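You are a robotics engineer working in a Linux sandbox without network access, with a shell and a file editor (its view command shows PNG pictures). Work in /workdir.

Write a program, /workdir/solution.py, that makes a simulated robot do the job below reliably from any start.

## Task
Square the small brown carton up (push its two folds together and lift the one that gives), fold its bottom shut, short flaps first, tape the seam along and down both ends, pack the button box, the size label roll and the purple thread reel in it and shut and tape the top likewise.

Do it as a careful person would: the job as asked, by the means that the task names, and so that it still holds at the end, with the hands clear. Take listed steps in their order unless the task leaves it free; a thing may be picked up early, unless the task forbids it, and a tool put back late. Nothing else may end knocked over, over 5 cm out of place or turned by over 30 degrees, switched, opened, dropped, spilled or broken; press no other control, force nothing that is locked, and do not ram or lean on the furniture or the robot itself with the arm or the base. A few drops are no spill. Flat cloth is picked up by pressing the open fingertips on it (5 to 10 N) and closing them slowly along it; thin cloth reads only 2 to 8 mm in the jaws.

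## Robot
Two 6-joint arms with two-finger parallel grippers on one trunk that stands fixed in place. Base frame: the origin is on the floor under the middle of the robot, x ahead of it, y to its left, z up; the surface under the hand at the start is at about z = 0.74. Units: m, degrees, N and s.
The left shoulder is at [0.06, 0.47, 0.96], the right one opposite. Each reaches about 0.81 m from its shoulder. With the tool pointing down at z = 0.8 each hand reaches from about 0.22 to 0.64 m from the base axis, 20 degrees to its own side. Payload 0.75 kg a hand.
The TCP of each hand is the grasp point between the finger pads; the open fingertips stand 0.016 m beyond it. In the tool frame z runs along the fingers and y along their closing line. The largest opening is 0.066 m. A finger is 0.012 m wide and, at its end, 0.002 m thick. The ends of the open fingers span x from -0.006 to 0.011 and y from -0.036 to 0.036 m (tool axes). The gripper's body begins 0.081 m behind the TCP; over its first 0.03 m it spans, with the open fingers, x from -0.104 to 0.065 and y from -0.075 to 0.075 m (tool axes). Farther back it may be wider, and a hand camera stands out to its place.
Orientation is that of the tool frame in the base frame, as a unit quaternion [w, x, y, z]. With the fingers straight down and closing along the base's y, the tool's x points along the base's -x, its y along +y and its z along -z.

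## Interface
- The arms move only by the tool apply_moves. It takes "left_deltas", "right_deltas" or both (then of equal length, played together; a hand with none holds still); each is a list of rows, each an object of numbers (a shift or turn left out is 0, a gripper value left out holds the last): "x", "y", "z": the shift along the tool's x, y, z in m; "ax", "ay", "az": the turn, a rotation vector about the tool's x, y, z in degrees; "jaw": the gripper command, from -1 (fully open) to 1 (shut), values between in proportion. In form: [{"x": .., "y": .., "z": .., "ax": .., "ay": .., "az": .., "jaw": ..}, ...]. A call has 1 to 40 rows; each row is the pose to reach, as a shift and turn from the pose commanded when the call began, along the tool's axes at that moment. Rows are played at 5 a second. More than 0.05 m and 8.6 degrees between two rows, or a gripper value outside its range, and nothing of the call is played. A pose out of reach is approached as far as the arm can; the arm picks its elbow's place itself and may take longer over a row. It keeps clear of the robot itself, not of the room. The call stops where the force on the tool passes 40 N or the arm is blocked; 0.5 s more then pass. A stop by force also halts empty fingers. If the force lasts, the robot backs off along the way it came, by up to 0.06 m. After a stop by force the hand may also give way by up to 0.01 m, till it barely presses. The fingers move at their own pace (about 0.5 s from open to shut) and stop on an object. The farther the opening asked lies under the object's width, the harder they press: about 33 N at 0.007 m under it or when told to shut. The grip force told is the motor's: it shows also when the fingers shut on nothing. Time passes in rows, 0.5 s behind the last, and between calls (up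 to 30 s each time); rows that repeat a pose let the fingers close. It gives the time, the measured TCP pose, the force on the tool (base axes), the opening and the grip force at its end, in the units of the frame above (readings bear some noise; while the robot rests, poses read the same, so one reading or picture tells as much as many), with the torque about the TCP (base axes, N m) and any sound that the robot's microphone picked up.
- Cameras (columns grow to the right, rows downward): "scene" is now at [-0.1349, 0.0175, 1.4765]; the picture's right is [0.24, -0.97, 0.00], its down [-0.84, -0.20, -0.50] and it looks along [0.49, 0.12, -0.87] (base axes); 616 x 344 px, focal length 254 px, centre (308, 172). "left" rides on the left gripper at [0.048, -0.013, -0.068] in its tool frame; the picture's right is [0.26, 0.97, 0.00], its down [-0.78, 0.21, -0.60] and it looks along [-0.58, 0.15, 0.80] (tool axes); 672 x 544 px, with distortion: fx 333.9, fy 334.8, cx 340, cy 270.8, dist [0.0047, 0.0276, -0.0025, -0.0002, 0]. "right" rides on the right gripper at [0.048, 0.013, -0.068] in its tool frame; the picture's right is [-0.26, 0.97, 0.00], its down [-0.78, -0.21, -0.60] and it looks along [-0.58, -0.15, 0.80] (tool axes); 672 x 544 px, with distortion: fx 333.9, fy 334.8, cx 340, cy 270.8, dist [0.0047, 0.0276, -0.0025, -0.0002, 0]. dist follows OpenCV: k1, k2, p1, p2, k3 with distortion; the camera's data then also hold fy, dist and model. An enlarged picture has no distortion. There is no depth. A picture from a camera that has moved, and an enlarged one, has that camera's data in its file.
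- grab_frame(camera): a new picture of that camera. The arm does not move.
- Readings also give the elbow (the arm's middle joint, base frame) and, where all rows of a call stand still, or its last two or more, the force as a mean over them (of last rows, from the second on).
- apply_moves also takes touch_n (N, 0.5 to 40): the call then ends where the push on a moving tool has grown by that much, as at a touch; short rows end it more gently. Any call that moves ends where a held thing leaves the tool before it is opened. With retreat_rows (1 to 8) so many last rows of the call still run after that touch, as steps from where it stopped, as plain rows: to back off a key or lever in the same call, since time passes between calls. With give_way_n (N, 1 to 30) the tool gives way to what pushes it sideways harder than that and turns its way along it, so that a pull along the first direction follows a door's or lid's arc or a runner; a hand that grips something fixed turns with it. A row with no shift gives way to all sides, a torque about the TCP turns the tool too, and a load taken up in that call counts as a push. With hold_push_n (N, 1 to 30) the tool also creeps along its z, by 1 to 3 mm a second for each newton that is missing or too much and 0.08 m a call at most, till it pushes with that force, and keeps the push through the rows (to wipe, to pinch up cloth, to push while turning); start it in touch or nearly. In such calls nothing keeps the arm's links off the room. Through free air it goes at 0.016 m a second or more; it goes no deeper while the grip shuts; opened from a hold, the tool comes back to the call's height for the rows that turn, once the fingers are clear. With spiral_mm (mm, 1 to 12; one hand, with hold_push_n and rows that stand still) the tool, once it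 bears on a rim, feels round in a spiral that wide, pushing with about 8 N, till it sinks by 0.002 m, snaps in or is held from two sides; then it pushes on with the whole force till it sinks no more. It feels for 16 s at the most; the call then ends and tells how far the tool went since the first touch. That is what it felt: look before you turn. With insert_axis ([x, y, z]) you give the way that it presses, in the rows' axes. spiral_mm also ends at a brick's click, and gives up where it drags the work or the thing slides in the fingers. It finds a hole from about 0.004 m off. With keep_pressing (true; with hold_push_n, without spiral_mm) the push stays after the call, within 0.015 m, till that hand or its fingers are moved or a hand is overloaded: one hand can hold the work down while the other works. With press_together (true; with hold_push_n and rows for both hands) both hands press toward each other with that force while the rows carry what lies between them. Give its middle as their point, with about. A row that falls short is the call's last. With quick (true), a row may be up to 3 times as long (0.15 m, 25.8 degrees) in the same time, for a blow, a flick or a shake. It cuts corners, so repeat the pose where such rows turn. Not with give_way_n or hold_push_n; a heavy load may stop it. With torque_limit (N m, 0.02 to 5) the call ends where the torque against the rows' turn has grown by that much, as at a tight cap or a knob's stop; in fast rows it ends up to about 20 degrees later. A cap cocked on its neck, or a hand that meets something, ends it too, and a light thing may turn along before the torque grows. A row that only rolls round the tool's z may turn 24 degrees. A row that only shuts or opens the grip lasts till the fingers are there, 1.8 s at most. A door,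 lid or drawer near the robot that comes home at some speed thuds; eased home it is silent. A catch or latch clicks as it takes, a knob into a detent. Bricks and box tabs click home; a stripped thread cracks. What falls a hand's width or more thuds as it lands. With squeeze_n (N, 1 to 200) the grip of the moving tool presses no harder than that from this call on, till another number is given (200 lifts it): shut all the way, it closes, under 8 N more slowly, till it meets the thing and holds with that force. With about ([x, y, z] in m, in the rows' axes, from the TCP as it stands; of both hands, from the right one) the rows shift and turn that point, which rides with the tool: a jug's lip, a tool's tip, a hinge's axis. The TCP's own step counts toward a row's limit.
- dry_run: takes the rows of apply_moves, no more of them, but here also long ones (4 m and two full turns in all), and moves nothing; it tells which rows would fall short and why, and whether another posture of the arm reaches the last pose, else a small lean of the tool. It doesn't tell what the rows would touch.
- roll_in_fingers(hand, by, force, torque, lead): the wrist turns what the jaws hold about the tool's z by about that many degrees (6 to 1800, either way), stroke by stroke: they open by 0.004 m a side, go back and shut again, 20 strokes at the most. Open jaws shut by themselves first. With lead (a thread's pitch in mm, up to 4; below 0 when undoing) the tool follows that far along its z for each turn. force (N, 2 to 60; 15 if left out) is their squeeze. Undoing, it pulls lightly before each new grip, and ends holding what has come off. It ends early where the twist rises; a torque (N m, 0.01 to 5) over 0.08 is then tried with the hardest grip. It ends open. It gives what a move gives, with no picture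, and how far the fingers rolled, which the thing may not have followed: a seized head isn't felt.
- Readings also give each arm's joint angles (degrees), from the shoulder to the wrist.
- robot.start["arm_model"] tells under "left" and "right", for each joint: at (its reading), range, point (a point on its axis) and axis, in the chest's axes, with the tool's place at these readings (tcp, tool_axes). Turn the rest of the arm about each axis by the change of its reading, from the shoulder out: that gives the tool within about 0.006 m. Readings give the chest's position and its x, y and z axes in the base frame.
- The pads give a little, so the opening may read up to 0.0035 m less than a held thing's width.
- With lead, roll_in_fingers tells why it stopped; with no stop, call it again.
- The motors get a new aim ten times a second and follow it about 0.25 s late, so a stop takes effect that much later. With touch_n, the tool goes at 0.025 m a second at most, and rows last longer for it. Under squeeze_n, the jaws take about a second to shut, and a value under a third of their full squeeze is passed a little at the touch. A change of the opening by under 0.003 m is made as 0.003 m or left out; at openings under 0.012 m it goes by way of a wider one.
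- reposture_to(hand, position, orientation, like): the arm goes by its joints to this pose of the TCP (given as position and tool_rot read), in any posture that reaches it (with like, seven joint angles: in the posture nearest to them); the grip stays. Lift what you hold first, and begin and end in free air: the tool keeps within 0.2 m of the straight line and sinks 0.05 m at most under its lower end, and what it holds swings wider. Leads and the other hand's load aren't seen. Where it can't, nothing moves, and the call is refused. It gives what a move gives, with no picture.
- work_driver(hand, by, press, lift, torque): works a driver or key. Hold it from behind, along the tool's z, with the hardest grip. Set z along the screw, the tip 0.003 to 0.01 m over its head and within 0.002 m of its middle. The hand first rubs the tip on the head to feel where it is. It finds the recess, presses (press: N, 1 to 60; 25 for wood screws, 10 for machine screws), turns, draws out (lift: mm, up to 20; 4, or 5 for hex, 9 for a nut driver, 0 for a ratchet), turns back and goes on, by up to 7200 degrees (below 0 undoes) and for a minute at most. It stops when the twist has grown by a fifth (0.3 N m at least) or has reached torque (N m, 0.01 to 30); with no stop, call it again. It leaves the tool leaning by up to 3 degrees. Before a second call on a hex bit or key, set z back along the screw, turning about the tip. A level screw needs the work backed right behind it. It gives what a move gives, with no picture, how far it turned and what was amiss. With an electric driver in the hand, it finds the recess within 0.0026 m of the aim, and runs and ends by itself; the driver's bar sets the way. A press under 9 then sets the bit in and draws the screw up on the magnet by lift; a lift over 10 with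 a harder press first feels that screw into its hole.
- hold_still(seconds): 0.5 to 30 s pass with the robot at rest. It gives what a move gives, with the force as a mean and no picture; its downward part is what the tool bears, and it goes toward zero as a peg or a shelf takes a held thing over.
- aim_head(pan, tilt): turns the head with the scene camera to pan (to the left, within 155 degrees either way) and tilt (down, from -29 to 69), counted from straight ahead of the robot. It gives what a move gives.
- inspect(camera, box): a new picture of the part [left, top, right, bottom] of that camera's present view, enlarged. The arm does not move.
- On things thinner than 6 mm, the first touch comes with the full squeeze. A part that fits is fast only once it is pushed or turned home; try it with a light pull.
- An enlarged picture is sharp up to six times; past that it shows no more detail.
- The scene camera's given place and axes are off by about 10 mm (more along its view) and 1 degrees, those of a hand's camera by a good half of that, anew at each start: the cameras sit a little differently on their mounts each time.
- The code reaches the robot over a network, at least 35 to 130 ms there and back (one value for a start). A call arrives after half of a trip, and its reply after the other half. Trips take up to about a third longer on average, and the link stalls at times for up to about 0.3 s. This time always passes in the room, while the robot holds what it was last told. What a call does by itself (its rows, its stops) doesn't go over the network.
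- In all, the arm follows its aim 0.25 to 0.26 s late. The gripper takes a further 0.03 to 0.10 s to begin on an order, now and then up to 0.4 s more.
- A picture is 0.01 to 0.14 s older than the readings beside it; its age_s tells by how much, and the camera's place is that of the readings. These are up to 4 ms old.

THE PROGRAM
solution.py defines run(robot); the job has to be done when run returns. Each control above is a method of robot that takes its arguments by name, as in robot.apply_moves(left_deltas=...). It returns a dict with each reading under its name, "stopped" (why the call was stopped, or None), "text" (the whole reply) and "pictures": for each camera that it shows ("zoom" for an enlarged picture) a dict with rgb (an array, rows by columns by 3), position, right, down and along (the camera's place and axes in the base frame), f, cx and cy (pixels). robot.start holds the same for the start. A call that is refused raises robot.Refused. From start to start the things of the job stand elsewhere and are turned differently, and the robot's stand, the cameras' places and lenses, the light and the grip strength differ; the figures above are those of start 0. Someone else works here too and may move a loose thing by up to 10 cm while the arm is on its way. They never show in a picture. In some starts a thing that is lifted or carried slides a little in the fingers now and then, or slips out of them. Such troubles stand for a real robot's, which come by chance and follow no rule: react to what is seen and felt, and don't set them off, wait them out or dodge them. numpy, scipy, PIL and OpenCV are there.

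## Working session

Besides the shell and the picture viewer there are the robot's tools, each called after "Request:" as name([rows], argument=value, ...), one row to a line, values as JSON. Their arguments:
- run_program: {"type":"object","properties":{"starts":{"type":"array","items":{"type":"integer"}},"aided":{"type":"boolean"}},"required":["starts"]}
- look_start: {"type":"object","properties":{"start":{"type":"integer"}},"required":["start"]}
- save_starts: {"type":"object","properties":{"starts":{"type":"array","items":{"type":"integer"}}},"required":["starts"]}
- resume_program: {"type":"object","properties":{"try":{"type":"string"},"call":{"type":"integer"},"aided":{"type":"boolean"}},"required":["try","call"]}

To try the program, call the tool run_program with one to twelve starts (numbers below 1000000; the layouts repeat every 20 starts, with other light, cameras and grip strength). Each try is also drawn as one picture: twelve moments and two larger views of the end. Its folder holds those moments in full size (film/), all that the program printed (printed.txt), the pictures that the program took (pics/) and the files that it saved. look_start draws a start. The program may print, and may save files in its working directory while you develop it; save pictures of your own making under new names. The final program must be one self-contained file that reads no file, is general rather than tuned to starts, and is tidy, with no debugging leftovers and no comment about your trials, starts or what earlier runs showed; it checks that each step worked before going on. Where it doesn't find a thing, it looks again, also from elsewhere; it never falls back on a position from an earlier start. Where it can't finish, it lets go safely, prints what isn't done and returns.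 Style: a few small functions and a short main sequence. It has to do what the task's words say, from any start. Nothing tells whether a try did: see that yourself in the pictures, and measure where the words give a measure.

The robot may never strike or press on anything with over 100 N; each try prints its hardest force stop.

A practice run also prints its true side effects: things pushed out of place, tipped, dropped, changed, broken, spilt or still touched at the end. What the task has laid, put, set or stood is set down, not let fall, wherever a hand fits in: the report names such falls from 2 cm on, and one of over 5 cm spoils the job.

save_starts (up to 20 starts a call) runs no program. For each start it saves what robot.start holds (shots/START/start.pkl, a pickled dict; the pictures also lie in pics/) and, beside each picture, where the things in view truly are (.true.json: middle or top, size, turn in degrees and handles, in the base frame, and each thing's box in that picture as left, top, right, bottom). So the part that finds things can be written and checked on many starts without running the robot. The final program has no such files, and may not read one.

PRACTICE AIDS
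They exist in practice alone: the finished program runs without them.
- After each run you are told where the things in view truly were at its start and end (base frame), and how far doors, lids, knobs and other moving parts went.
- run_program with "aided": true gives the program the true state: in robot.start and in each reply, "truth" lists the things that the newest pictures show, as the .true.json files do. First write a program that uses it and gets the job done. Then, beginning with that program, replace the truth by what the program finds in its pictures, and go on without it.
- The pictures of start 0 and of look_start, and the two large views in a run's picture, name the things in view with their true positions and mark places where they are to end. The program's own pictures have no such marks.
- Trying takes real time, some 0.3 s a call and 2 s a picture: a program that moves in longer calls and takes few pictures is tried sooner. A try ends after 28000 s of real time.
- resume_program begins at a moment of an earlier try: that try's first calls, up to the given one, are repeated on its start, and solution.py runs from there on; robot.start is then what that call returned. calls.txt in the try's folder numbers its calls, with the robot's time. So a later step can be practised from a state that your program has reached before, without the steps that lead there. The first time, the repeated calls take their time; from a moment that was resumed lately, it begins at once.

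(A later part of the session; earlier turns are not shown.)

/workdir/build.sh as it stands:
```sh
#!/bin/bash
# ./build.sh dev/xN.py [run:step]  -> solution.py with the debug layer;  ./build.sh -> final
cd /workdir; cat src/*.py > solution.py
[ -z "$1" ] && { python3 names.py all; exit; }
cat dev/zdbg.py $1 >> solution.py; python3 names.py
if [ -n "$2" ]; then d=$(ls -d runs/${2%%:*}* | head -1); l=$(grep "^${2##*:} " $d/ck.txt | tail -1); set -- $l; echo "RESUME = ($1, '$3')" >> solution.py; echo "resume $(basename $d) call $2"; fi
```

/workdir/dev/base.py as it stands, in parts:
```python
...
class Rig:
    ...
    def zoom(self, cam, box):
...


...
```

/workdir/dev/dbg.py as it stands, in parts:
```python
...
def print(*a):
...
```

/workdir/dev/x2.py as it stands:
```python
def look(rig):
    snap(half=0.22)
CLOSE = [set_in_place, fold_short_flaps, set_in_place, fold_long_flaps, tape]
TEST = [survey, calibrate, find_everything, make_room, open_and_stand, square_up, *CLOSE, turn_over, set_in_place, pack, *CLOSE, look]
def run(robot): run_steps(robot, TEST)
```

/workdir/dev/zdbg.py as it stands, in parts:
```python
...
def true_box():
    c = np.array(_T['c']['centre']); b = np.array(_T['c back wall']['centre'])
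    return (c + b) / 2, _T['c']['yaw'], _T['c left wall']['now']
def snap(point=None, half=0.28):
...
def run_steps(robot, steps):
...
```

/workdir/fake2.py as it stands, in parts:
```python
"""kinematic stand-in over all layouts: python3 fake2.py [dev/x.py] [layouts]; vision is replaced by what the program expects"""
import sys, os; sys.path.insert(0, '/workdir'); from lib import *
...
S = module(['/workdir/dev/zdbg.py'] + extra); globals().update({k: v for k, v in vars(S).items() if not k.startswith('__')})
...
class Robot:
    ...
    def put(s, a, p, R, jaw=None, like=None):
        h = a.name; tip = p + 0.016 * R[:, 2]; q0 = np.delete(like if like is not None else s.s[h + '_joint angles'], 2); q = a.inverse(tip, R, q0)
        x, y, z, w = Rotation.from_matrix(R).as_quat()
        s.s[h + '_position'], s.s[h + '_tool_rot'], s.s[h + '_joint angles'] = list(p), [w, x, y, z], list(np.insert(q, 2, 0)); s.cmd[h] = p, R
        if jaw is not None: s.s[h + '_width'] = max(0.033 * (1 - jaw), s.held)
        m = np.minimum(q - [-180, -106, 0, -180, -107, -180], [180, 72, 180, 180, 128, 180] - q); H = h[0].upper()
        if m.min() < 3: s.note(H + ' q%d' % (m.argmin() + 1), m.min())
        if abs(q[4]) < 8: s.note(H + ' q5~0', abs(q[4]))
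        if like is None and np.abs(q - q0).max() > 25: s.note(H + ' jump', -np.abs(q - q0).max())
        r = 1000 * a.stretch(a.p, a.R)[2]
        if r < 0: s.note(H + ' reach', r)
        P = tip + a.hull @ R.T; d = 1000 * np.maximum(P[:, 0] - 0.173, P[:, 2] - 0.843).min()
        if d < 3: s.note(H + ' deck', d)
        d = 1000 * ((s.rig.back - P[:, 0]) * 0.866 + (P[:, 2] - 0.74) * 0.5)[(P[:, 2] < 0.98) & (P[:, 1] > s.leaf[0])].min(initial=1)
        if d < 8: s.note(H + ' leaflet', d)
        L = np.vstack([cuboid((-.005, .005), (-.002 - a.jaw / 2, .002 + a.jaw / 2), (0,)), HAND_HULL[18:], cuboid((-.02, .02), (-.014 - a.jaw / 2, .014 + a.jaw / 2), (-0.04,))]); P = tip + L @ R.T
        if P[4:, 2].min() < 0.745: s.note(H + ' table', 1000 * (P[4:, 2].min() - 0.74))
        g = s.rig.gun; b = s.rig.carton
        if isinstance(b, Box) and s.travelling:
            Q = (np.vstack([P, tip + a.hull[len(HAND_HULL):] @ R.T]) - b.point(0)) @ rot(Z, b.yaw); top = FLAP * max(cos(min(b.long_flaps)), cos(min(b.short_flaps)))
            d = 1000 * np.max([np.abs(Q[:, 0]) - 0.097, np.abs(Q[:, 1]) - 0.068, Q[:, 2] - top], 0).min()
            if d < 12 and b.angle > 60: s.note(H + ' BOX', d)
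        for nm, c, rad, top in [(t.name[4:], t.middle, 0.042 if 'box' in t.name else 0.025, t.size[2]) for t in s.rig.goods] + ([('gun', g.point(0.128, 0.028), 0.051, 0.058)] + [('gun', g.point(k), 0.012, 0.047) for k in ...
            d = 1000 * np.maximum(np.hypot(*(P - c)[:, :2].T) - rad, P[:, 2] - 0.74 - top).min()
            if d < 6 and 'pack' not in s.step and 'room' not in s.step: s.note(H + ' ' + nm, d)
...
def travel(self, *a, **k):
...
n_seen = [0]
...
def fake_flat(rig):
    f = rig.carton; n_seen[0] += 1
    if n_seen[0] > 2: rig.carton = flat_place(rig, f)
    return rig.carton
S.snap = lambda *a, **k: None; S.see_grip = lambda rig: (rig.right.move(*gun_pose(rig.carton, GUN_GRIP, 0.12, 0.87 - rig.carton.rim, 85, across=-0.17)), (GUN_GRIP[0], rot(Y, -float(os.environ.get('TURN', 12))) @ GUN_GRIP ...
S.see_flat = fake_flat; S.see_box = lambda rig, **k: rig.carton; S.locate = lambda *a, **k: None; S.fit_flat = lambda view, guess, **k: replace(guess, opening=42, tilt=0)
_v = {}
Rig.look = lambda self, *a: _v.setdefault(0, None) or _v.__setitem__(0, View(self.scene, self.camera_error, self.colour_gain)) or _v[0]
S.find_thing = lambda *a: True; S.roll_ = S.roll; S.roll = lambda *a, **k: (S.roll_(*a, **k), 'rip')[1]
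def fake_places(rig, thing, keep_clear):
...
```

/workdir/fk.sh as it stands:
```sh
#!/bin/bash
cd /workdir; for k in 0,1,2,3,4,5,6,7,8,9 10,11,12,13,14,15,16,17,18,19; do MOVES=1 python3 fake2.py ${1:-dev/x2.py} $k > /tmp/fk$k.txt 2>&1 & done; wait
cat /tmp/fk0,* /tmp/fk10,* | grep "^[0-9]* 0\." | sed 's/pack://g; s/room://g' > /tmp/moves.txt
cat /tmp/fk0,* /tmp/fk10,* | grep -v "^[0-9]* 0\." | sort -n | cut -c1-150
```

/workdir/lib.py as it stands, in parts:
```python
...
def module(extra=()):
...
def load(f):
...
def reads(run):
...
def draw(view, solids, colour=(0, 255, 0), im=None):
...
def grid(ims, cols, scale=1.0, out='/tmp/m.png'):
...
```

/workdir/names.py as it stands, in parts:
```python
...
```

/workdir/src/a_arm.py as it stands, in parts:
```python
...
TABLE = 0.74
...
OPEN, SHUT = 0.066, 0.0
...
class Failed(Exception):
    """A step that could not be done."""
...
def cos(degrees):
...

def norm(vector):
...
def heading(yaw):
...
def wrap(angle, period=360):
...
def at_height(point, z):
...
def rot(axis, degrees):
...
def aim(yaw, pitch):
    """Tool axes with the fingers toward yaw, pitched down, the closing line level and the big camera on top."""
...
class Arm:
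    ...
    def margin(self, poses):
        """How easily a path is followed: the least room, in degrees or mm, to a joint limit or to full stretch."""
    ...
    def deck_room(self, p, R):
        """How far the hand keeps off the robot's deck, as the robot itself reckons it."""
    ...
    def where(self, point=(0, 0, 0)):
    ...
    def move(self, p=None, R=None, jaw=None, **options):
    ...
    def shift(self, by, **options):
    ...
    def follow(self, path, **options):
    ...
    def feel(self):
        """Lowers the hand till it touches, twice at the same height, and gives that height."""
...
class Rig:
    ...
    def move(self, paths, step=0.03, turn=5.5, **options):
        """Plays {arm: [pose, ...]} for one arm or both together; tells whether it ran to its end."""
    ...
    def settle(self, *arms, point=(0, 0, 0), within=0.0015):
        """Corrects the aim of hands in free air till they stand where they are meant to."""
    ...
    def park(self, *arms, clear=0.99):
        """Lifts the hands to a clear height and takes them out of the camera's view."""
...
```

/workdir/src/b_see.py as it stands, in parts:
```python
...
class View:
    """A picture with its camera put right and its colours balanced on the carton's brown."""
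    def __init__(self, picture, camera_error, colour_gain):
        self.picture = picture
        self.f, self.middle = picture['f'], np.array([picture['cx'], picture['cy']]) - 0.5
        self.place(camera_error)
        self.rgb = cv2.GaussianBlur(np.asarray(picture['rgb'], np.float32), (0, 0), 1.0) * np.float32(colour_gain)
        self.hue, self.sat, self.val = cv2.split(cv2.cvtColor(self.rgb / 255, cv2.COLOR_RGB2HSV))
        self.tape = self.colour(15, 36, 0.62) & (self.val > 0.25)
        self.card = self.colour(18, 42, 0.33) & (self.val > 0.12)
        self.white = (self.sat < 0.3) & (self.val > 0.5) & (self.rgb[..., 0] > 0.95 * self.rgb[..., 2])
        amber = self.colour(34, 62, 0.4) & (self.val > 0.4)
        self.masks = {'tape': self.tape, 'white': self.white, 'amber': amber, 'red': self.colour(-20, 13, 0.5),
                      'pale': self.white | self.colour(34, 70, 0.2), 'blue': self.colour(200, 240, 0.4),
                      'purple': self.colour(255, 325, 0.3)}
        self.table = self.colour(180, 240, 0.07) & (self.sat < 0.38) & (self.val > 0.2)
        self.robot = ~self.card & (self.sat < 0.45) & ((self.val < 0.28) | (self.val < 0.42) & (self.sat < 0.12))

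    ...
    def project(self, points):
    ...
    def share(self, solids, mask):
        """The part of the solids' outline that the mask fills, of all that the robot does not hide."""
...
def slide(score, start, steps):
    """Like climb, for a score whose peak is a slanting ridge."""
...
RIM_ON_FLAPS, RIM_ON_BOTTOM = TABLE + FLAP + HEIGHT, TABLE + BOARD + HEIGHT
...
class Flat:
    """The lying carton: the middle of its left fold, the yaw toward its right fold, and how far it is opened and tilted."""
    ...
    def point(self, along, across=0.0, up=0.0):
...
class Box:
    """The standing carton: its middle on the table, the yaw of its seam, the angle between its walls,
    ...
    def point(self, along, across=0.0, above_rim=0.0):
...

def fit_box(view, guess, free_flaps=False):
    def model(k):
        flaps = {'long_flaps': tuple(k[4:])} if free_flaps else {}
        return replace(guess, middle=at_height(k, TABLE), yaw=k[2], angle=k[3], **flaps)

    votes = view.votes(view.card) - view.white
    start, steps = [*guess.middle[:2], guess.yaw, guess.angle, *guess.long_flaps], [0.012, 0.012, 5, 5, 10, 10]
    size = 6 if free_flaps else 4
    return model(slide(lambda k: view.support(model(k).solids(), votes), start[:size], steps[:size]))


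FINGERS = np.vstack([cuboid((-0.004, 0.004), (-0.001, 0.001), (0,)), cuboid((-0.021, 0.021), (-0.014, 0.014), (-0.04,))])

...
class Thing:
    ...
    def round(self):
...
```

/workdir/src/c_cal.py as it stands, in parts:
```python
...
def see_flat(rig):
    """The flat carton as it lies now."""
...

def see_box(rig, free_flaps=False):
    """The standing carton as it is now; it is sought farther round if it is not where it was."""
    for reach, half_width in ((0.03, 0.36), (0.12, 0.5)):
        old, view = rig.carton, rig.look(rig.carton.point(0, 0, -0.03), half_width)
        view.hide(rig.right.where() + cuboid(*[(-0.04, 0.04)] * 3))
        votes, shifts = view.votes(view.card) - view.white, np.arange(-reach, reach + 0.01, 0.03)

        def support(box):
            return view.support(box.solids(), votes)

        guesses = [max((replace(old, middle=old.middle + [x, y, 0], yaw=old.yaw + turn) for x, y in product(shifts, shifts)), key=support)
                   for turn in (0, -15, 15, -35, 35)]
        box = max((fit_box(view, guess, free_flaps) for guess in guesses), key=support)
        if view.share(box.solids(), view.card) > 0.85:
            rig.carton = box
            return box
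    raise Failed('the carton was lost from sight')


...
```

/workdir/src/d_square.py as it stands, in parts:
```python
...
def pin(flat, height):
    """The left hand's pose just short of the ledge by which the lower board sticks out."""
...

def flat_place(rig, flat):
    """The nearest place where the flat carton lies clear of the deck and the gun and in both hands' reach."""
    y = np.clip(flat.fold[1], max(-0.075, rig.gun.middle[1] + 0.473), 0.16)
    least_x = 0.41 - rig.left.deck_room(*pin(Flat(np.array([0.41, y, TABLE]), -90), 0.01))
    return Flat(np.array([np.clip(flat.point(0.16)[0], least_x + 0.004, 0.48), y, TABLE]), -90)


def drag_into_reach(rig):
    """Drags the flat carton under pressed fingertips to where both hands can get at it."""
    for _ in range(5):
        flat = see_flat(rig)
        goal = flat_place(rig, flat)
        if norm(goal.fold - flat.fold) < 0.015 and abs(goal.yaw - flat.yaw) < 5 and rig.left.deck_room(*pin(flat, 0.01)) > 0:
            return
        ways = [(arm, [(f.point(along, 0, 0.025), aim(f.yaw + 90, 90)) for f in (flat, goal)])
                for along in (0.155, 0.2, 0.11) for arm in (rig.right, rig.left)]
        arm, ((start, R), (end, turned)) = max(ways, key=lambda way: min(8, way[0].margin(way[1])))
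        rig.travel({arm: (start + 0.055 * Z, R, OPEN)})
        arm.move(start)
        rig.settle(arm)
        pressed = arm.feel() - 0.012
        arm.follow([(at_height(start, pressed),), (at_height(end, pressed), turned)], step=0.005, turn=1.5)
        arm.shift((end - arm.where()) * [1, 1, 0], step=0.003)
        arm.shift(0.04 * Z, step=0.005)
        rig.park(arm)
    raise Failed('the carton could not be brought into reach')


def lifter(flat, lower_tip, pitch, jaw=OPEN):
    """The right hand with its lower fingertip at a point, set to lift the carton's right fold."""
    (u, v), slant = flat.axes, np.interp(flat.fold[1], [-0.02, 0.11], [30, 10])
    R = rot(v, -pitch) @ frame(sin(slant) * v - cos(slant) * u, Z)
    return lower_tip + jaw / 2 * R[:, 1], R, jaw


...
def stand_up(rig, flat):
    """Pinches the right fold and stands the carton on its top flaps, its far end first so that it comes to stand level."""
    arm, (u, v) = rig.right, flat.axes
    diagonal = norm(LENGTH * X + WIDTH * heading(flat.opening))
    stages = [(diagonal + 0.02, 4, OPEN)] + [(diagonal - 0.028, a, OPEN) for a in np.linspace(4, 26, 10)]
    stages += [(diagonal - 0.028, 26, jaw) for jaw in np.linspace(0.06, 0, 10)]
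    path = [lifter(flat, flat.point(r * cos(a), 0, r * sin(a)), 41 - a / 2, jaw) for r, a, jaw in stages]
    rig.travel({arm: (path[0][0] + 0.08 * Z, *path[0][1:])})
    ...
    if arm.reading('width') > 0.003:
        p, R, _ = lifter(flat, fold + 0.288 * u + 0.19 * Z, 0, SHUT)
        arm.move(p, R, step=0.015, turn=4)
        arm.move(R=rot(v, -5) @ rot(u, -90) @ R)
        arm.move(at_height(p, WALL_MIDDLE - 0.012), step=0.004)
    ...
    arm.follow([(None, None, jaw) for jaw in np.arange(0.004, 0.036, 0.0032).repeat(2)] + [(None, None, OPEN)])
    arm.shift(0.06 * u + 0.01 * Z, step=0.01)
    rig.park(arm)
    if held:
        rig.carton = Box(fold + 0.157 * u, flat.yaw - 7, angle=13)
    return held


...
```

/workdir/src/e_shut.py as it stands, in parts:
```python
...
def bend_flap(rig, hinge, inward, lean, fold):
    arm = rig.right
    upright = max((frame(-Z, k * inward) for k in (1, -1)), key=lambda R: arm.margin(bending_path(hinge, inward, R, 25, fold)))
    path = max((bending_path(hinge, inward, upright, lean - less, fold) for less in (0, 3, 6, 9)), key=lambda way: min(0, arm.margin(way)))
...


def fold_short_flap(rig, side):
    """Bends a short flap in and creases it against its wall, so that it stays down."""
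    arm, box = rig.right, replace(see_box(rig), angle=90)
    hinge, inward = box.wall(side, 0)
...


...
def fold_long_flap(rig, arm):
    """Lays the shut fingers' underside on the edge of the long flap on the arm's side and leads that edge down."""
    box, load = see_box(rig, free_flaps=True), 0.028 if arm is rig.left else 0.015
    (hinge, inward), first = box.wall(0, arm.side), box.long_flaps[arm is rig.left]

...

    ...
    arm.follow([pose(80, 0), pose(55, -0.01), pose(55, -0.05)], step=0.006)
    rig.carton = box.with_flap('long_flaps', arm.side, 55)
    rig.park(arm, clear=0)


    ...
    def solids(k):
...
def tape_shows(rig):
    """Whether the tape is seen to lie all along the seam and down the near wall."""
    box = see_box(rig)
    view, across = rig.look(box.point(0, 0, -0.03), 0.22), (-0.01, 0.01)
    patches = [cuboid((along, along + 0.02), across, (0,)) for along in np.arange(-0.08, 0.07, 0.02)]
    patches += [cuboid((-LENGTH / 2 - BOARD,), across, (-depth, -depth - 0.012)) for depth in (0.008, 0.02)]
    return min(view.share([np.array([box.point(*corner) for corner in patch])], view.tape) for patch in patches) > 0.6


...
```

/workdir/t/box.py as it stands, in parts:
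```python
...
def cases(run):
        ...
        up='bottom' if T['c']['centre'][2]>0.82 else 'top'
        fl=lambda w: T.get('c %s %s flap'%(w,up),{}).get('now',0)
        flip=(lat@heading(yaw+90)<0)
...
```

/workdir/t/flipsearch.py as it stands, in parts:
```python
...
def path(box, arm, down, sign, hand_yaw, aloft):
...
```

```bash
cd /workdir && python3 - <<'E'
s=open('src/d_square.py').read()
a=s.index("def flat_place"); b=s.index("def lifter(")
s=s[:a]+'''def flat_place(rig, flat):
    """The nearest place where the flat carton lies clear of the deck and the gun and in both hands' reach."""
    yaw = np.clip(flat.yaw, -96, -84)
    x, y = flat.point(0.16)[:2] - 0.16 * heading(yaw)[:2]
    y = np.clip(y, max(-0.075, rig.gun.middle[1] + 0.473), 0.16)
    least_x = 0.41 - rig.left.deck_room(*pin(Flat(np.array([0.41, y, TABLE]), yaw), 0.01))
    return Flat(np.array([np.clip(x, least_x + 0.004, 0.48 - 0.16 * cos(yaw)), y, TABLE]), yaw)


def drag_into_reach(rig):
    """Drags the flat carton under pressed fingertips to where both hands can get at it."""
    for attempt in range(5):
        flat = see_flat(rig)
        goal = flat_place(rig, flat)
        near = norm(goal.point(0.16) - flat.point(0.16)) < 0.012 + 0.003 * attempt and abs(goal.yaw - flat.yaw) < 5 + 2 * attempt
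        if near and rig.left.deck_room(*pin(flat, 0.01)) > 0:
            return
        ways = [(arm, [(f.point(along, 0, 0.025), aim(f.yaw + 90, 90)) for f in (flat, goal)])
                for along in (0.155, 0.2, 0.11) for arm in (rig.right, rig.left)]
        arm, ((start, R), (end, turned)) = max(ways, key=lambda way: min(8, way[0].margin(way[1])))
        rig.travel({arm: (start + 0.055 * Z, R, OPEN)})
        arm.move(start)
        rig.settle(arm)
        pressed = arm.feel() - 0.012
        arm.follow([(at_height(start, pressed),), (at_height(end, pressed), turned)], step=0.005, turn=1.5)
        for _ in range(2):
            arm.shift((end - arm.where()) * [1, 1, 0], step=0.003)
        arm.move(arm.where() + 0.03 * Z, step=0.005)
        rig.park(arm)
    raise Failed('the carton could not be brought into reach')


'''+s[b:]
s=s.replace("""    arm, (u, v) = rig.right, flat.axes
    diagonal = norm""","""    arm = rig.right
    diagonal = norm""")
s=s.replace("""lifter(flat, fold + 0.288 * u + 0.19 * Z, 0, SHUT)""","""lifter(replace(flat, yaw=-90), fold - 0.288 * Y + 0.19 * Z, 0, SHUT)""")
s=s.replace("rot(v, -5) @ rot(u, -90) @ R","rot(X, -5) @ rot(Y, 90) @ R").replace("arm.shift(0.06 * u + 0.01 * Z, step=0.01)","arm.shift(0.01 * Z - 0.06 * Y, step=0.01)")
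s=s.replace("Box(fold + 0.157 * u, flat.yaw - 7, angle=13)","Box(fold - 0.157 * Y, -97, angle=13)")
open('src/d_square.py','w').write(s)
s=open('fake2.py').read()
s=s.replace("    if n_seen[0] > 2: rig.carton = flat_place(rig, f)","    if n_seen[0] > 2: rig.carton = flat_place(rig, f)\n    if os.environ.get('YAW'):\n        c = rig.carton; yaw = float(os.environ['YAW']); rig.carton = Flat(c.point(0.16) - 0.16 * heading(yaw), yaw)")
s=s.replace("S.find_thing = lambda *a: True;","S.find_thing = lambda *a: True; S.tape_shows = lambda *a: True;")
s=s.replace("* ('gun' not in s.step)","* ('gun' not in s.step and 'tape' not in s.step)")
open('fake2.py','w').write(s)
E
cat > dev/x9.py <<'E'
TEST = [survey, calibrate, find_everything, make_room, open_and_stand]
def run(robot): run_steps(robot, TEST)
E
for y in -101 -90 -79; do echo YAW $y; YAW=$y ./fk.sh dev/x9.py | grep -v "^t="; done
```

```text
YAW -101
park                 L reach          -5 lay 13 @L reach | lays 13 lines L reach
3make_room           L reach          -0 lay 7 @T1358 | lays 7 lines T1358
3make_room           L reach         -19 lay 12 @1351 | lays 12,13 lines 1351
3make_room           R q2              2 lay 19 @1349 | lays 19 lines 1349,1350,1351
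3make_room           R reach         -33 lay 19 @1351 | lays 19 lines 1347,1348,1349,1350,1351
4open_and_stand      L button box     -6 lay 15 @895 | lays 15,17 lines 895,897,901
4open_and_stand      L button box    -20 lay 1 @895 | lays 1,2,4,5,6,9 lines 892,893,894,895,897,901
4open_and_stand      L jump          -68 lay 11 @901 | lays 11,19 lines 889,901
4open_and_stand      L jump          -74 lay 7 @889 | lays 7,9 lines 889
4open_and_stand      L label roll     -7 lay 16 @897 | lays 16 lines 895,897,901
4open_and_stand      L q4              2 lay 7 @897 | lays 7 lines 897
4open_and_stand      L q5~0            0 lay 19 @P902 | lays 11,17,19 lines 889,892,893,894,895,897,901,P902
4open_and_stand      L q5~0            2 lay 7 @889 | lays 2,7,9 lines 889,892,893,894,895,897,901
4open_and_stand      L q6            -39 lay 11 @P902 | lays 11,19 lines 901,P902
4open_and_stand      L table           3 lay 11 @895 | lays 10,11,12,13,14,15,16,17,18,19 lines 895,897
4open_and_stand      L table           3 lay 7 @895 | lays 0,1,2,3,4,5,6,7,8,9 lines 895,897
4open_and_stand      R button box      5 lay 7 @862 | lays 7 lines 862,864
YAW -90
park                 L reach          -5 lay 13 @L reach | lays 13 lines L reach
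3make_room           L reach         -19 lay 12 @1351 | lays 12,13 lines 1351
4open_and_stand      L button box      2 lay 19 @895 | lays 17,19 lines 895,897
4open_and_stand      L button box     -4 lay 5 @897 | lays 4,5,6,7,9 lines 895,897,901
4open_and_stand      L q2              2 lay 12 @895 | lays 12,13 lines 895,897,901
4open_and_stand      L reach          -8 lay 12 @897 | lays 12,13 lines 895,897
4open_and_stand      L table           3 lay 11 @895 | lays 10,11,14,15,16,17,18,19 lines 895,897
4open_and_stand      L table           3 lay 7 @895 | lays 0,1,2,3,4,5,6,7,8,9 lines 895,897
4open_and_stand      R gun            -3 lay 2 @914 | lays 2 lines 914,916
YAW -79
park                 L reach          -5 lay 13 @L reach | lays 13 lines L reach
3make_room           L reach         -19 lay 12 @1351 | lays 12,13 lines 1351
4open_and_stand      FAILED the carton could not be brought into reach    0 lay 0 @FAILED the carton could not be brought into reach | lays 0,1,2,3,4,
4open_and_stand      FAILED the carton could not be brought into reach    0 lay 10 @FAILED the carton could not be brought into reach | lays 10,12,13,
4open_and_stand      L table           3 lay 19 @895 | lays 11,17,19 lines 895,897
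4open_and_stand      L table           4 lay 6 @895 | lays 6 lines 895,897
4open_and_stand      R gun             4 lay 6 @916 | lays 6 lines 891,914,916
4open_and_stand      R gun            -9 lay 17 @916 | lays 11,17,19 lines 889,891,896,914,916
```

```bash
cd /workdir && python3 - <<'E'
s=open('src/d_square.py').read()
a=s.index("def flat_place"); b=s.index("def drag_into_reach")
s=s[:a]+'''def flat_place(rig, flat):
    """The nearest place where the flat carton lies clear of the deck and the gun and in both hands' reach."""
    y = np.clip(flat.fold[1], max(-0.075, rig.gun.middle[1] + 0.473), 0.16)
    least_x = 0.41 - rig.left.deck_room(*pin(Flat(np.array([0.41, y, TABLE]), -90), 0.01))
    return Flat(np.array([np.clip(flat.point(0.16)[0], least_x + 0.004, 0.48), y, TABLE]), -90)


'''+s[b:]
s=s.replace('''        arm.follow([(at_height(start, pressed),), (at_height(end, pressed), turned)], step=0.005, turn=1.5)
''','''        detour = (start + end) / 2 - max(0, 0.04 - norm(end - start) / 2) * Y
        arm.follow([(at_height(start, pressed),), (at_height(detour, pressed), turned), (at_height(end, pressed),)], step=0.005, turn=1.5)
''')
s=s.replace('''to where both hands can get at it."""''','''to where both hands can get at it; it turns only as it slides."""''')
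open('src/d_square.py','w').write(s)
s=open('src/c_cal.py').read()
open('src/c_cal.py','w').write(s)
E
python3 - <<'E'
import sys; sys.path.insert(0,'/workdir')
from lib import *
import glob
S=module()
R=reads('/workdir/runs/077_start3')
print([ (n,R[n][2]) for n in range(140,146)])
print(sorted(glob.glob('/workdir/runs/077_start3/pics/*zoom.png'))[-14:])
E
grep -n "see_box" runs/077_start3/trace.txt | cut -c1-50
```

```text
[(140, 'apply_moves'), (141, 'apply_moves'), (142, 'apply_moves'), (143, 'apply_moves'), (144, 'inspect'), (145, 'apply_moves')]
['/workdir/runs/077_start3/pics/098_zoom.png', '/workdir/runs/077_start3/pics/116_zoom.png', '/workdir/runs/077_start3/pics/139_zoom.png', '/workdir/runs/077_start3/pics/140_zoom.png', '/workdir/runs/077_start3/pics/152_zoom.png', '/workdir/runs/077_start3/pics/153_zoom.png', '/workdir/runs/077_start3/pics/175_zoom.png', '/workdir/runs/077_start3/pics/195_zoom.png', '/workdir/runs/077_start3/pics/196_zoom.png', '/workdir/runs/077_start3/pics/209_zoom.png', '/workdir/runs/077_start3/pics/225_zoom.png', '/workdir/runs/077_start3/pics/226_zoom.png', '/workdir/runs/077_start3/pics/232_zoom.png', '/workdir/runs/077_start3/pics/241_zoom.png']
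93:#93 t177 look357<see_box798
112:#112 t247 look357<see_box798
113:#113 t247 look357<see_box798
124:#124 t276 look357<see_box798
125:#125 t276 look357<see_box798
144:#144 t347 look357<see_box798
161:#161 t415 look357<see_box798
162:#162 t415 look357<see_box798
173:#173 t465 look357<see_box798
187:#187 t520 look357<see_box798
```

```bash
cd /workdir && cat > t/box1.py <<'E'
import sys; sys.path.insert(0,'/workdir')
from lib import *
S=module(); globals().update(vars(S))
run='/workdir/runs/077_start3'; R=reads(run)
r,T,name,ce,cg,lo,ro=R[144]
v=View(load(run+'/pics/175_zoom.png'),ce,cg)
votes=v.votes(v.card)-v.white
ims=[]
for b in (Box(np.array([.357,-.149,.74]),-29.3,109.2,short_flaps=(90,0)), Box(np.array([.342,-.139,.74]),-30,87,short_flaps=(90,0))):
    f=fit_box(v,b); print(f, v.support(f.solids(),votes), v.share(f.solids(),v.card)); ims.append(draw(v,f.solids()))
ims.append(cv2.cvtColor(((votes+2)*80).astype(np.uint8),cv2.COLOR_GRAY2BGR))
grid(ims,2)
E
python3 t/box1.py
```

```text
Box(middle=array([ 0.3575, -0.1492,  0.74  ]), yaw=np.float64(-29.63164306571223), angle=np.float64(108.49667986295276), rim=0.902, long_flaps=(0.0, 0.0), short_flaps=(90, 0)) 29674.000000000004 0.9798351016234181
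Box(middle=array([ 0.3409, -0.1409,  0.74  ]), yaw=np.float64(-27.853078861580432), angle=np.float64(89.1112653708466), rim=0.902, long_flaps=(0.0, 0.0), short_flaps=(90, 0)) 29565.0 0.9739568482083452
```

View /tmp/m.png

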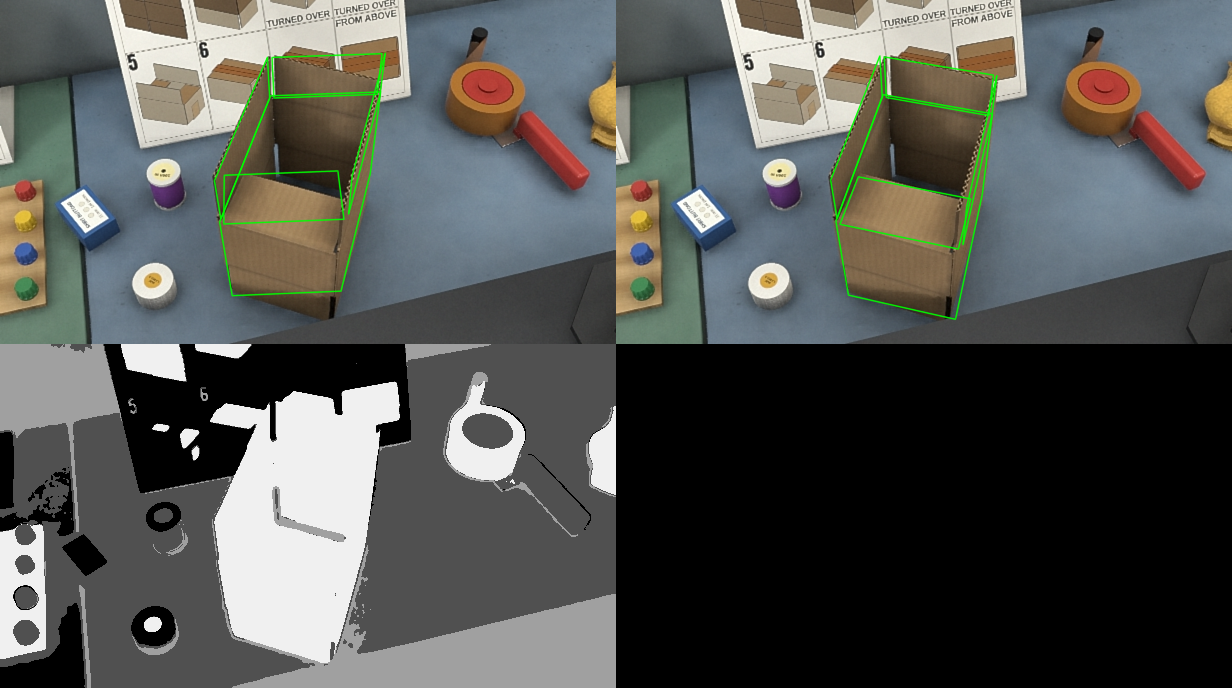

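```bash
cd /workdir && python3 - <<'E'
s=open('src/b_see.py').read()
a=s.index("def fit_box("); b=s.index("FINGERS = ")
s=s[:a]+'''def box_votes(view):
    """Votes for the standing carton; they count little next to white, for the leaflet's pictures are of the same brown."""
    near_white = cv2.distanceTransform(np.uint8(~view.white), cv2.DIST_L2, 3) < 0.025 * view.f
    return view.votes(view.card) * np.where(near_white & view.card, 0.3, 1).astype(np.float32) - view.white


def fit_box(view, votes, guess, free=None):
    """Fits the carton's place and yaw and, if named as free, its 'angle' or its 'long_flaps'."""
    def model(k):
        more = {'angle': k[-1], 'long_flaps': tuple(k[3:])}
        return replace(guess, middle=at_height(k, TABLE), yaw=k[2], **({free: more[free]} if free else {}))

    start = np.hstack([guess.middle[:2], guess.yaw, getattr(guess, free) if free else []])
    return model(slide(lambda k: view.support(model(k).solids(), votes), start, np.array([0.012, 0.012, 5, 8, 8])[:len(start)]))


'''+s[b:]
open('src/b_see.py','w').write(s)
s=open('src/c_cal.py').read()
s=s.replace("def see_box(rig, free_flaps=False):","def see_box(rig, free=None):").replace("votes, shifts = view.votes(view.card) - view.white, ","votes, shifts = box_votes(view), ").replace("fit_box(view, guess, free_flaps)","fit_box(view, votes, guess, free)")
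open('src/c_cal.py','w').write(s)
s=open('src/e_shut.py').read()
s=s.replace("free_flaps=True","'long_flaps'").replace("replace(see_box(rig), angle=90)","see_box(rig)")
open('src/e_shut.py','w').write(s)
s=open('src/d_square.py').read()
s=s.replace("""        box = see_box(rig)
        if box.angle > 86:
            return
""","""        box = see_box(rig, 'angle')
        if box.angle > 86:
            rig.carton = replace(box, angle=88)
            return
""")
open('src/d_square.py','w').write(s)
s=open('fake2.py').read()
s=s.replace("S.see_box = lambda rig, **k:","S.see_box = lambda rig, *a, **k:")
open('fake2.py','w').write(s)
E
cat > t/box2.py <<'E'
import sys,re; sys.path.insert(0,'/workdir')
from lib import *
S=module(); globals().update(vars(S))
rng=np.random.default_rng(0)
for run in sys.argv[1:]:
    run=glob.glob('/workdir/runs/'+run+'*')[0]; R=reads(run)
    pics=sorted(glob.glob(run+'/pics/*_zoom.png'), key=lambda f:int(f.split('/')[-1].split('_')[0])); ins=[n for n in R if R[n][2]=='inspect']
    for l in open(run+'/trace.txt'):
        if 'see_box' not in l: continue
        n=int(l.split()[0][1:]); r,T,name,ce,cg,lo,ro=R[n]
        v=View(load(pics[ins.index(n)]),ce,cg); votes=box_votes(v)
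        c=(np.array(T['c']['centre'])+T['c back wall']['centre'])/2; yaw=T['c']['yaw']; ang=T['c left wall']['now']
        if ang<60: continue
        up='top' if c[2]<0.82 else 'bottom'; fl=lambda k:T.get('c %s %s flap'%(k,up),{}).get('now',0)
        if up=='top': ang=180-ang
        sh=(fl('left'),fl('right')); lg=(fl('front'),fl('back'))
        if abs(wrap(yaw+33))>90: yaw-=180; sh=sh[::-1]; lg=lg[::-1]
        if up=='top': lg=lg[::-1]
        g=Box(at_height(c,TABLE)+[*rng.normal(0,.008,2),0],yaw+rng.normal(0,4),ang,RIM_ON_FLAPS if up=='bottom' else RIM_ON_BOTTOM,lg,tuple(90*(k>60) for k in sh))
        out='#%d true %.0f %s %s'%(n,ang,np.round(lg),np.round(sh))
        for free in (None,'angle','long_flaps'):
            f=max((fit_box(v,votes,replace(g,angle=g.angle+d*(free=='angle')),free) for d in (-15,0,15)[:3 if free=='angle' else 1]),key=lambda b:v.support(b.solids(),votes))
            out+=' | %s %.1f %s'%(np.round(1000*(f.middle-c)[:2]),f.yaw-yaw,np.round(getattr(f,free)) if free else '%.2f'%v.share(f.solids(),v.card))
        print(out)
E
python3 t/box2.py 077_start3 077_start0 077_start12 073
```

```text
#112 true 94 [-0. -1.] [0. 1.] | [ 7. -0.] 0.7 0.97 | [ 7. -1.] -0.7 97.0 | [ 7. -1.] 0.0 [2. 4.]
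#113 true 94 [-0. -1.] [0. 1.] | [ 7. -0.] 0.8 0.97 | [ 7. -0.] -1.0 97.0 | [ 7. -1.] 0.0 [3. 4.]
#124 true 88 [-0.  0.] [0. 1.] | [ 5. -1.] 1.6 0.98 | [ 5. -1.] 1.8 88.0 | [ 8. -1.] 0.3 [4. 4.]
#125 true 88 [-0.  0.] [0. 1.] | [ 5. -2.] 1.7 0.98 | [ 4. -1.] 1.4 86.0 | [ 8. -1.] 0.3 [3. 3.]
#144 true 87 [-0.  1.] [88. -1.] | [ 4. -1.] 2.9 0.98 | [ 3. -0.] 1.5 82.0 | [ 6. -1.] 2.3 [5. 3.]
#161 true 87 [-0. -1.] [87. 92.] | [ 3. -1.] 2.2 0.90 | [3. 0.] 1.2 81.0 | [5. 2.] 0.5 [-1.  2.]
#162 true 87 [-0. -1.] [87. 92.] | [ 3. -1.] 2.3 0.90 | [2. 1.] 1.2 81.0 | [5. 2.] 0.5 [-2.  3.]
#173 true 87 [53. -1.] [90. 90.] | [ 2. -1.] 1.8 0.93 | [ 2. -0.] 1.4 85.0 | [3. 1.] 0.4 [50.  2.]
#187 true 87 [43. 53.] [88. 89.] | [ 3. -1.] 2.2 0.94 | [ 2. -1.] 1.8 85.0 | [ 3. -1.] 2.2 [43. 49.]
#106 true 95 [-1. -0.] [1. 0.] | [-8.  1.] -1.0 0.98 | [-8.  0.] -1.7 98.0 | [-4. -1.] -0.9 [ 3. -0.]
#107 true 95 [-1. -0.] [1. 0.] | [-8.  1.] -1.0 0.98 | [-8.  0.] -1.9 98.0 | [-4. -1.] -0.7 [3. 6.]
#119 true 88 [ 1. -0.] [1. 0.] | [-7.  0.] -0.4 0.97 | [-7.  1.] -0.0 85.0 | [-7.  1.] -0.2 [4. 1.]
#120 true 88 [ 1. -0.] [1. 0.] | [-7.  0.] -0.2 0.97 | [-7.  1.] 0.2 85.0 | [-7.  1.] -0.3 [15.  1.]
#143 true 87 [1. 1.] [91. -1.] | [-6. -0.] 0.0 0.97 | [-6.  0.] 0.2 84.0 | [-5. -1.] -0.1 [12.  1.]
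#160 true 87 [ 1. -1.] [87. 88.] | [-5. -1.] 0.2 0.88 | [-7.  0.] 0.1 84.0 | [-3.  2.] -0.4 [-2.  2.]
#161 true 87 [ 1. -1.] [87. 88.] | [-5. -1.] 0.2 0.88 | [-6.  0.] 0.0 84.0 | [-3.  2.] -0.4 [-1.  2.]
#173 true 87 [53. -1.] [90. 90.] | [-5.  0.] 1.4 0.94 | [-4. -0.] 1.0 85.0 | [-2.  2.] 0.0 [61.  3.]
#187 true 87 [48. 53.] [88. 88.] | [-6. -0.] 1.6 0.95 | [-4. -0.] 0.5 85.0 | [-3. -1.] 1.1 [53. 64.]
#124 true 95 [-1. -0.] [1. 0.] | [12.  1.] 1.2 0.99 | [11.  2.] 0.7 96.0 | [13.  1.] 0.9 [1. 3.]
#125 true 95 [-1. -0.] [1. 0.] | [11.  1.] 1.4 0.99 | [11.  2.] 0.6 96.0 | [12.  1.] 1.0 [ 0. -4.]
#137 true 88 [ 2. -0.] [1. 0.] | [10.  2.] 1.1 0.98 | [10.  2.] 0.6 87.0 | [12.  4.] -0.0 [3. 3.]
#138 true 88 [ 2. -0.] [1. 0.] | [10.  2.] 0.8 0.97 | [10.  3.] 0.6 87.0 | [11.  3.] 1.0 [-0.  2.]
#156 true 87 [1. 1.] [94. -1.] | [11.  1.] 0.3 0.98 | [11.  2.] 0.3 85.0 | [13.  5.] -0.1 [7. 5.]
#184 true 87 [ 1. -1.] [88. 86.] | [10.  2.] 1.7 0.89 | [9. 4.] 1.1 83.0 | [10.  3.] 1.5 [ 1. -0.]
#197 true 87 [ 2. -1.] [88. 86.] | [9. 2.] 2.4 0.92 | [8. 4.] 1.2 83.0 | [12.  5.] 0.5 [-0.  2.]
#198 true 87 [ 2. -1.] [88. 86.] | [9. 3.] 2.3 0.92 | [8. 4.] 1.2 83.0 | [12.  4.] 0.7 [0. 2.]
#210 true 87 [53. -1.] [90. 90.] | [10.  2.] 1.4 0.94 | [11.  2.] 1.7 85.0 | [12.  5.] 0.3 [50.  2.]
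#224 true 87 [48. 53.] [89. 88.] | [10.  3.] 1.5 0.96 | [11.  3.] 1.5 86.0 | [10.  3.] 1.5 [48. 48.]
#352 true 92 [ 1. -1.] [-1.  0.] | [1. 1.] -0.9 0.99 | [-2.  3.] -0.5 86.0 | [-1. -1.] -0.4 [ 6. -4.]
#401 true 92 [ 1. -1.] [-1.  0.] | [0. 2.] 3.5 0.93 | [-1.  4.] 2.6 87.0 | [1. 2.] 3.5 [9. 1.]
#448 true 92 [1. 0.] [-1.  0.] | [-1. -1.] 0.6 0.95 | [-3.  0.] 0.2 90.0 | [-1.  0.] 1.9 [9. 1.]
#461 true 92 [1. 1.] [-1.  0.] | [2. 1.] 0.8 0.92 | [1. 2.] 0.6 89.0 | [3. 1.] 0.3 [7. 2.]
#462 true 92 [1. 1.] [-1.  0.] | [-0.  0.] 1.5 0.91 | [-2.  2.] 1.0 87.0 | [0. 1.] 1.3 [4. 2.]
#480 true 92 [1. 1.] [88. -1.] | [ 9. -6.] 1.1 0.91 | [ 7. -4.] 1.2 88.0 | [10. -5.] 1.2 [-11.   2.]
```

```bash
cd /workdir && cat > t/box1.py <<'E'
import sys; sys.path.insert(0,'/workdir')
from lib import *
S=module(); globals().update(vars(S))
ims=[]
for run,n in (('077_start0',160),('077_start12',184)):
    run='/workdir/runs/'+run; R=reads(run)
    pics=sorted(glob.glob(run+'/pics/*_zoom.png')); ins=[k for k in R if R[k][2]=='inspect']
    r,T,name,ce,cg,lo,ro=R[n]
    v=View(load(pics[ins.index(n)]),ce,cg); votes=box_votes(v)
    c=(np.array(T['c']['centre'])+T['c back wall']['centre'])/2
    f=fit_box(v,votes,Box(at_height(c,TABLE),-28,87,short_flaps=(90,90)))
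    ims+=[draw(v,f.solids()),cv2.cvtColor(((votes+2)*80).astype(np.uint8),cv2.COLOR_GRAY2BGR)]
    x,y=v.project(f.point(-0.06)).astype(int); print(v.hue[y,x],v.sat[y,x],v.val[y,x])
grid(ims,2)
E
python3 t/box1.py
```

```text
32.795692 0.4585224 0.70501894
32.754704 0.4593741 0.67252135
```

View /tmp/m.png

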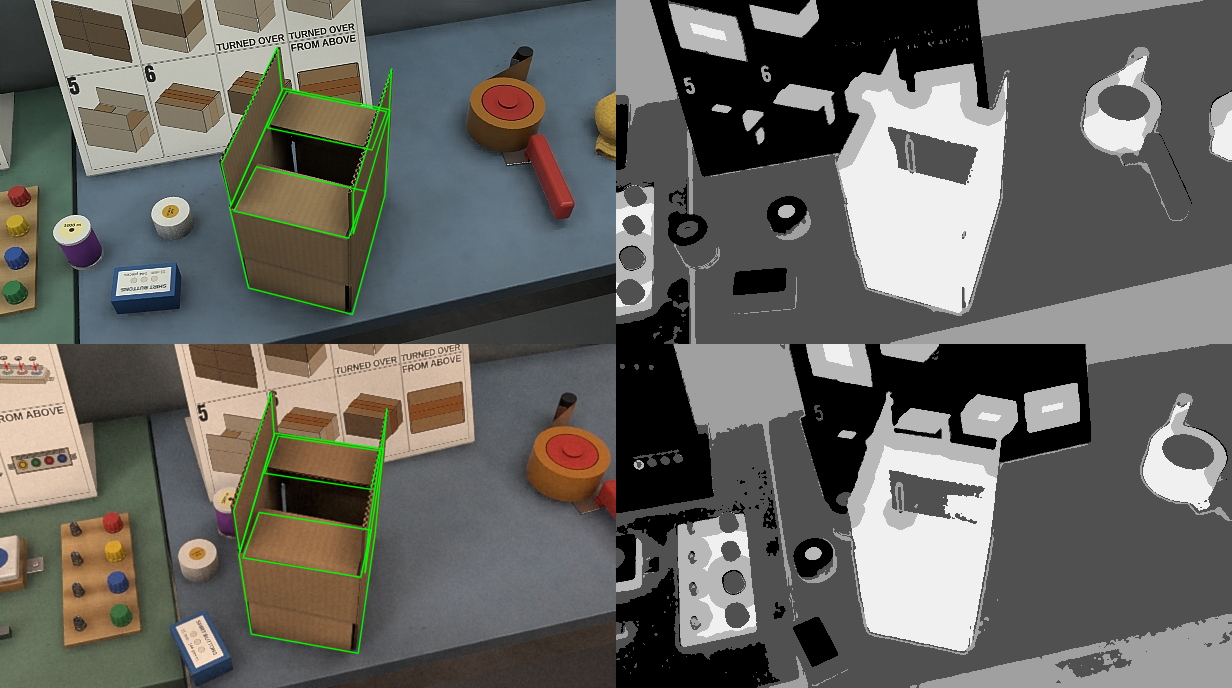

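```bash
cd /workdir && python3 - <<'E'
s=open('src/b_see.py').read()
s=s.replace("self.robot = ~self.card & (self.sat < 0.45) & ((self.val < 0.28) | (self.val < 0.42) & (self.sat < 0.12))",
"self.robot = ~self.card & ((self.val < 0.14) | (self.val < 0.28) & (self.sat < 0.45) | (self.val < 0.42) & (self.sat < 0.12))")
open('src/b_see.py','w').write(s)
E
./fk.sh | grep -v "^t=" | cut -c1-110; ./build.sh dev/x2.py
```

```text
park                 L reach          -5 lay 13 @L reach | lays 13 lines L reach
3make_room           L reach         -19 lay 12 @1356 | lays 12,13 lines 1356
4open_and_stand      L button box      2 lay 19 @899 | lays 17,19 lines 899,901
4open_and_stand      L button box     -4 lay 5 @901 | lays 4,5,6,7,9 lines 899,901,905
4open_and_stand      L deck            0 lay 18 @897 | lays 18 lines 897,898
4open_and_stand      L q2              2 lay 13 @899 | lays 12,13 lines 899,901,905
4open_and_stand      L reach          -8 lay 12 @901 | lays 12,13 lines 899,901
4open_and_stand      L table           3 lay 19 @899 | lays 10,11,14,15,16,17,18,19 lines 899,901
4open_and_stand      L table           3 lay 7 @899 | lays 0,1,2,3,4,5,6,7,8,9 lines 899,901
4open_and_stand      R gun            -3 lay 2 @920 | lays 2 lines 918,920
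10tape               L q2              2 lay 6 @1203 | lays 6 lines 1203,1207
10tape               L reach          -4 lay 6 @1207 | lays 6 lines 1202,1203,1207
13pack               L leaflet       -22 lay 8 @1354 | lays 1,4,7,8 lines 1354,1355,1356
13pack               L leaflet       -58 lay 13 @1354 | lays 10,11,13 lines 1352,1354,1355,1356
13pack               L q2              3 lay 8 @1354 | lays 8 lines 1354,1355
13pack               L reach         -31 lay 19 @1356 | lays 13,17,19 lines 1356
13pack               L reach         -33 lay 8 @1356 | lays 8 lines 1356
13pack               R reach         -34 lay 12 @1356 | lays 10,11,12,13,14,15,16,17,18,19 lines 1356,T1351
13pack               R reach         -36 lay 4 @1356 | lays 0,1,2,3,4,5,6,7,8,9 lines 1356,T1351
17fold_long_flaps    R BOX            11 lay 13 @P1091 | lays 13,16 lines P1091
17fold_long_flaps    R BOX            11 lay 5 @P1091 | lays 3,5,8 lines P1091
18tape               L q2              2 lay 17 @1203 | lays 11,12,13,14,17,19 lines 1202,1203,1207
18tape               L q2              2 lay 5 @1203 | lays 5,6 lines 1202,1203,1207
18tape               L reach         -10 lay 12 @1203 | lays 11,12,13,14,17,19 lines 1203
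18tape               L reach         -15 lay 6 @1203 | lays 5,6 lines 1202,1203,1207
```

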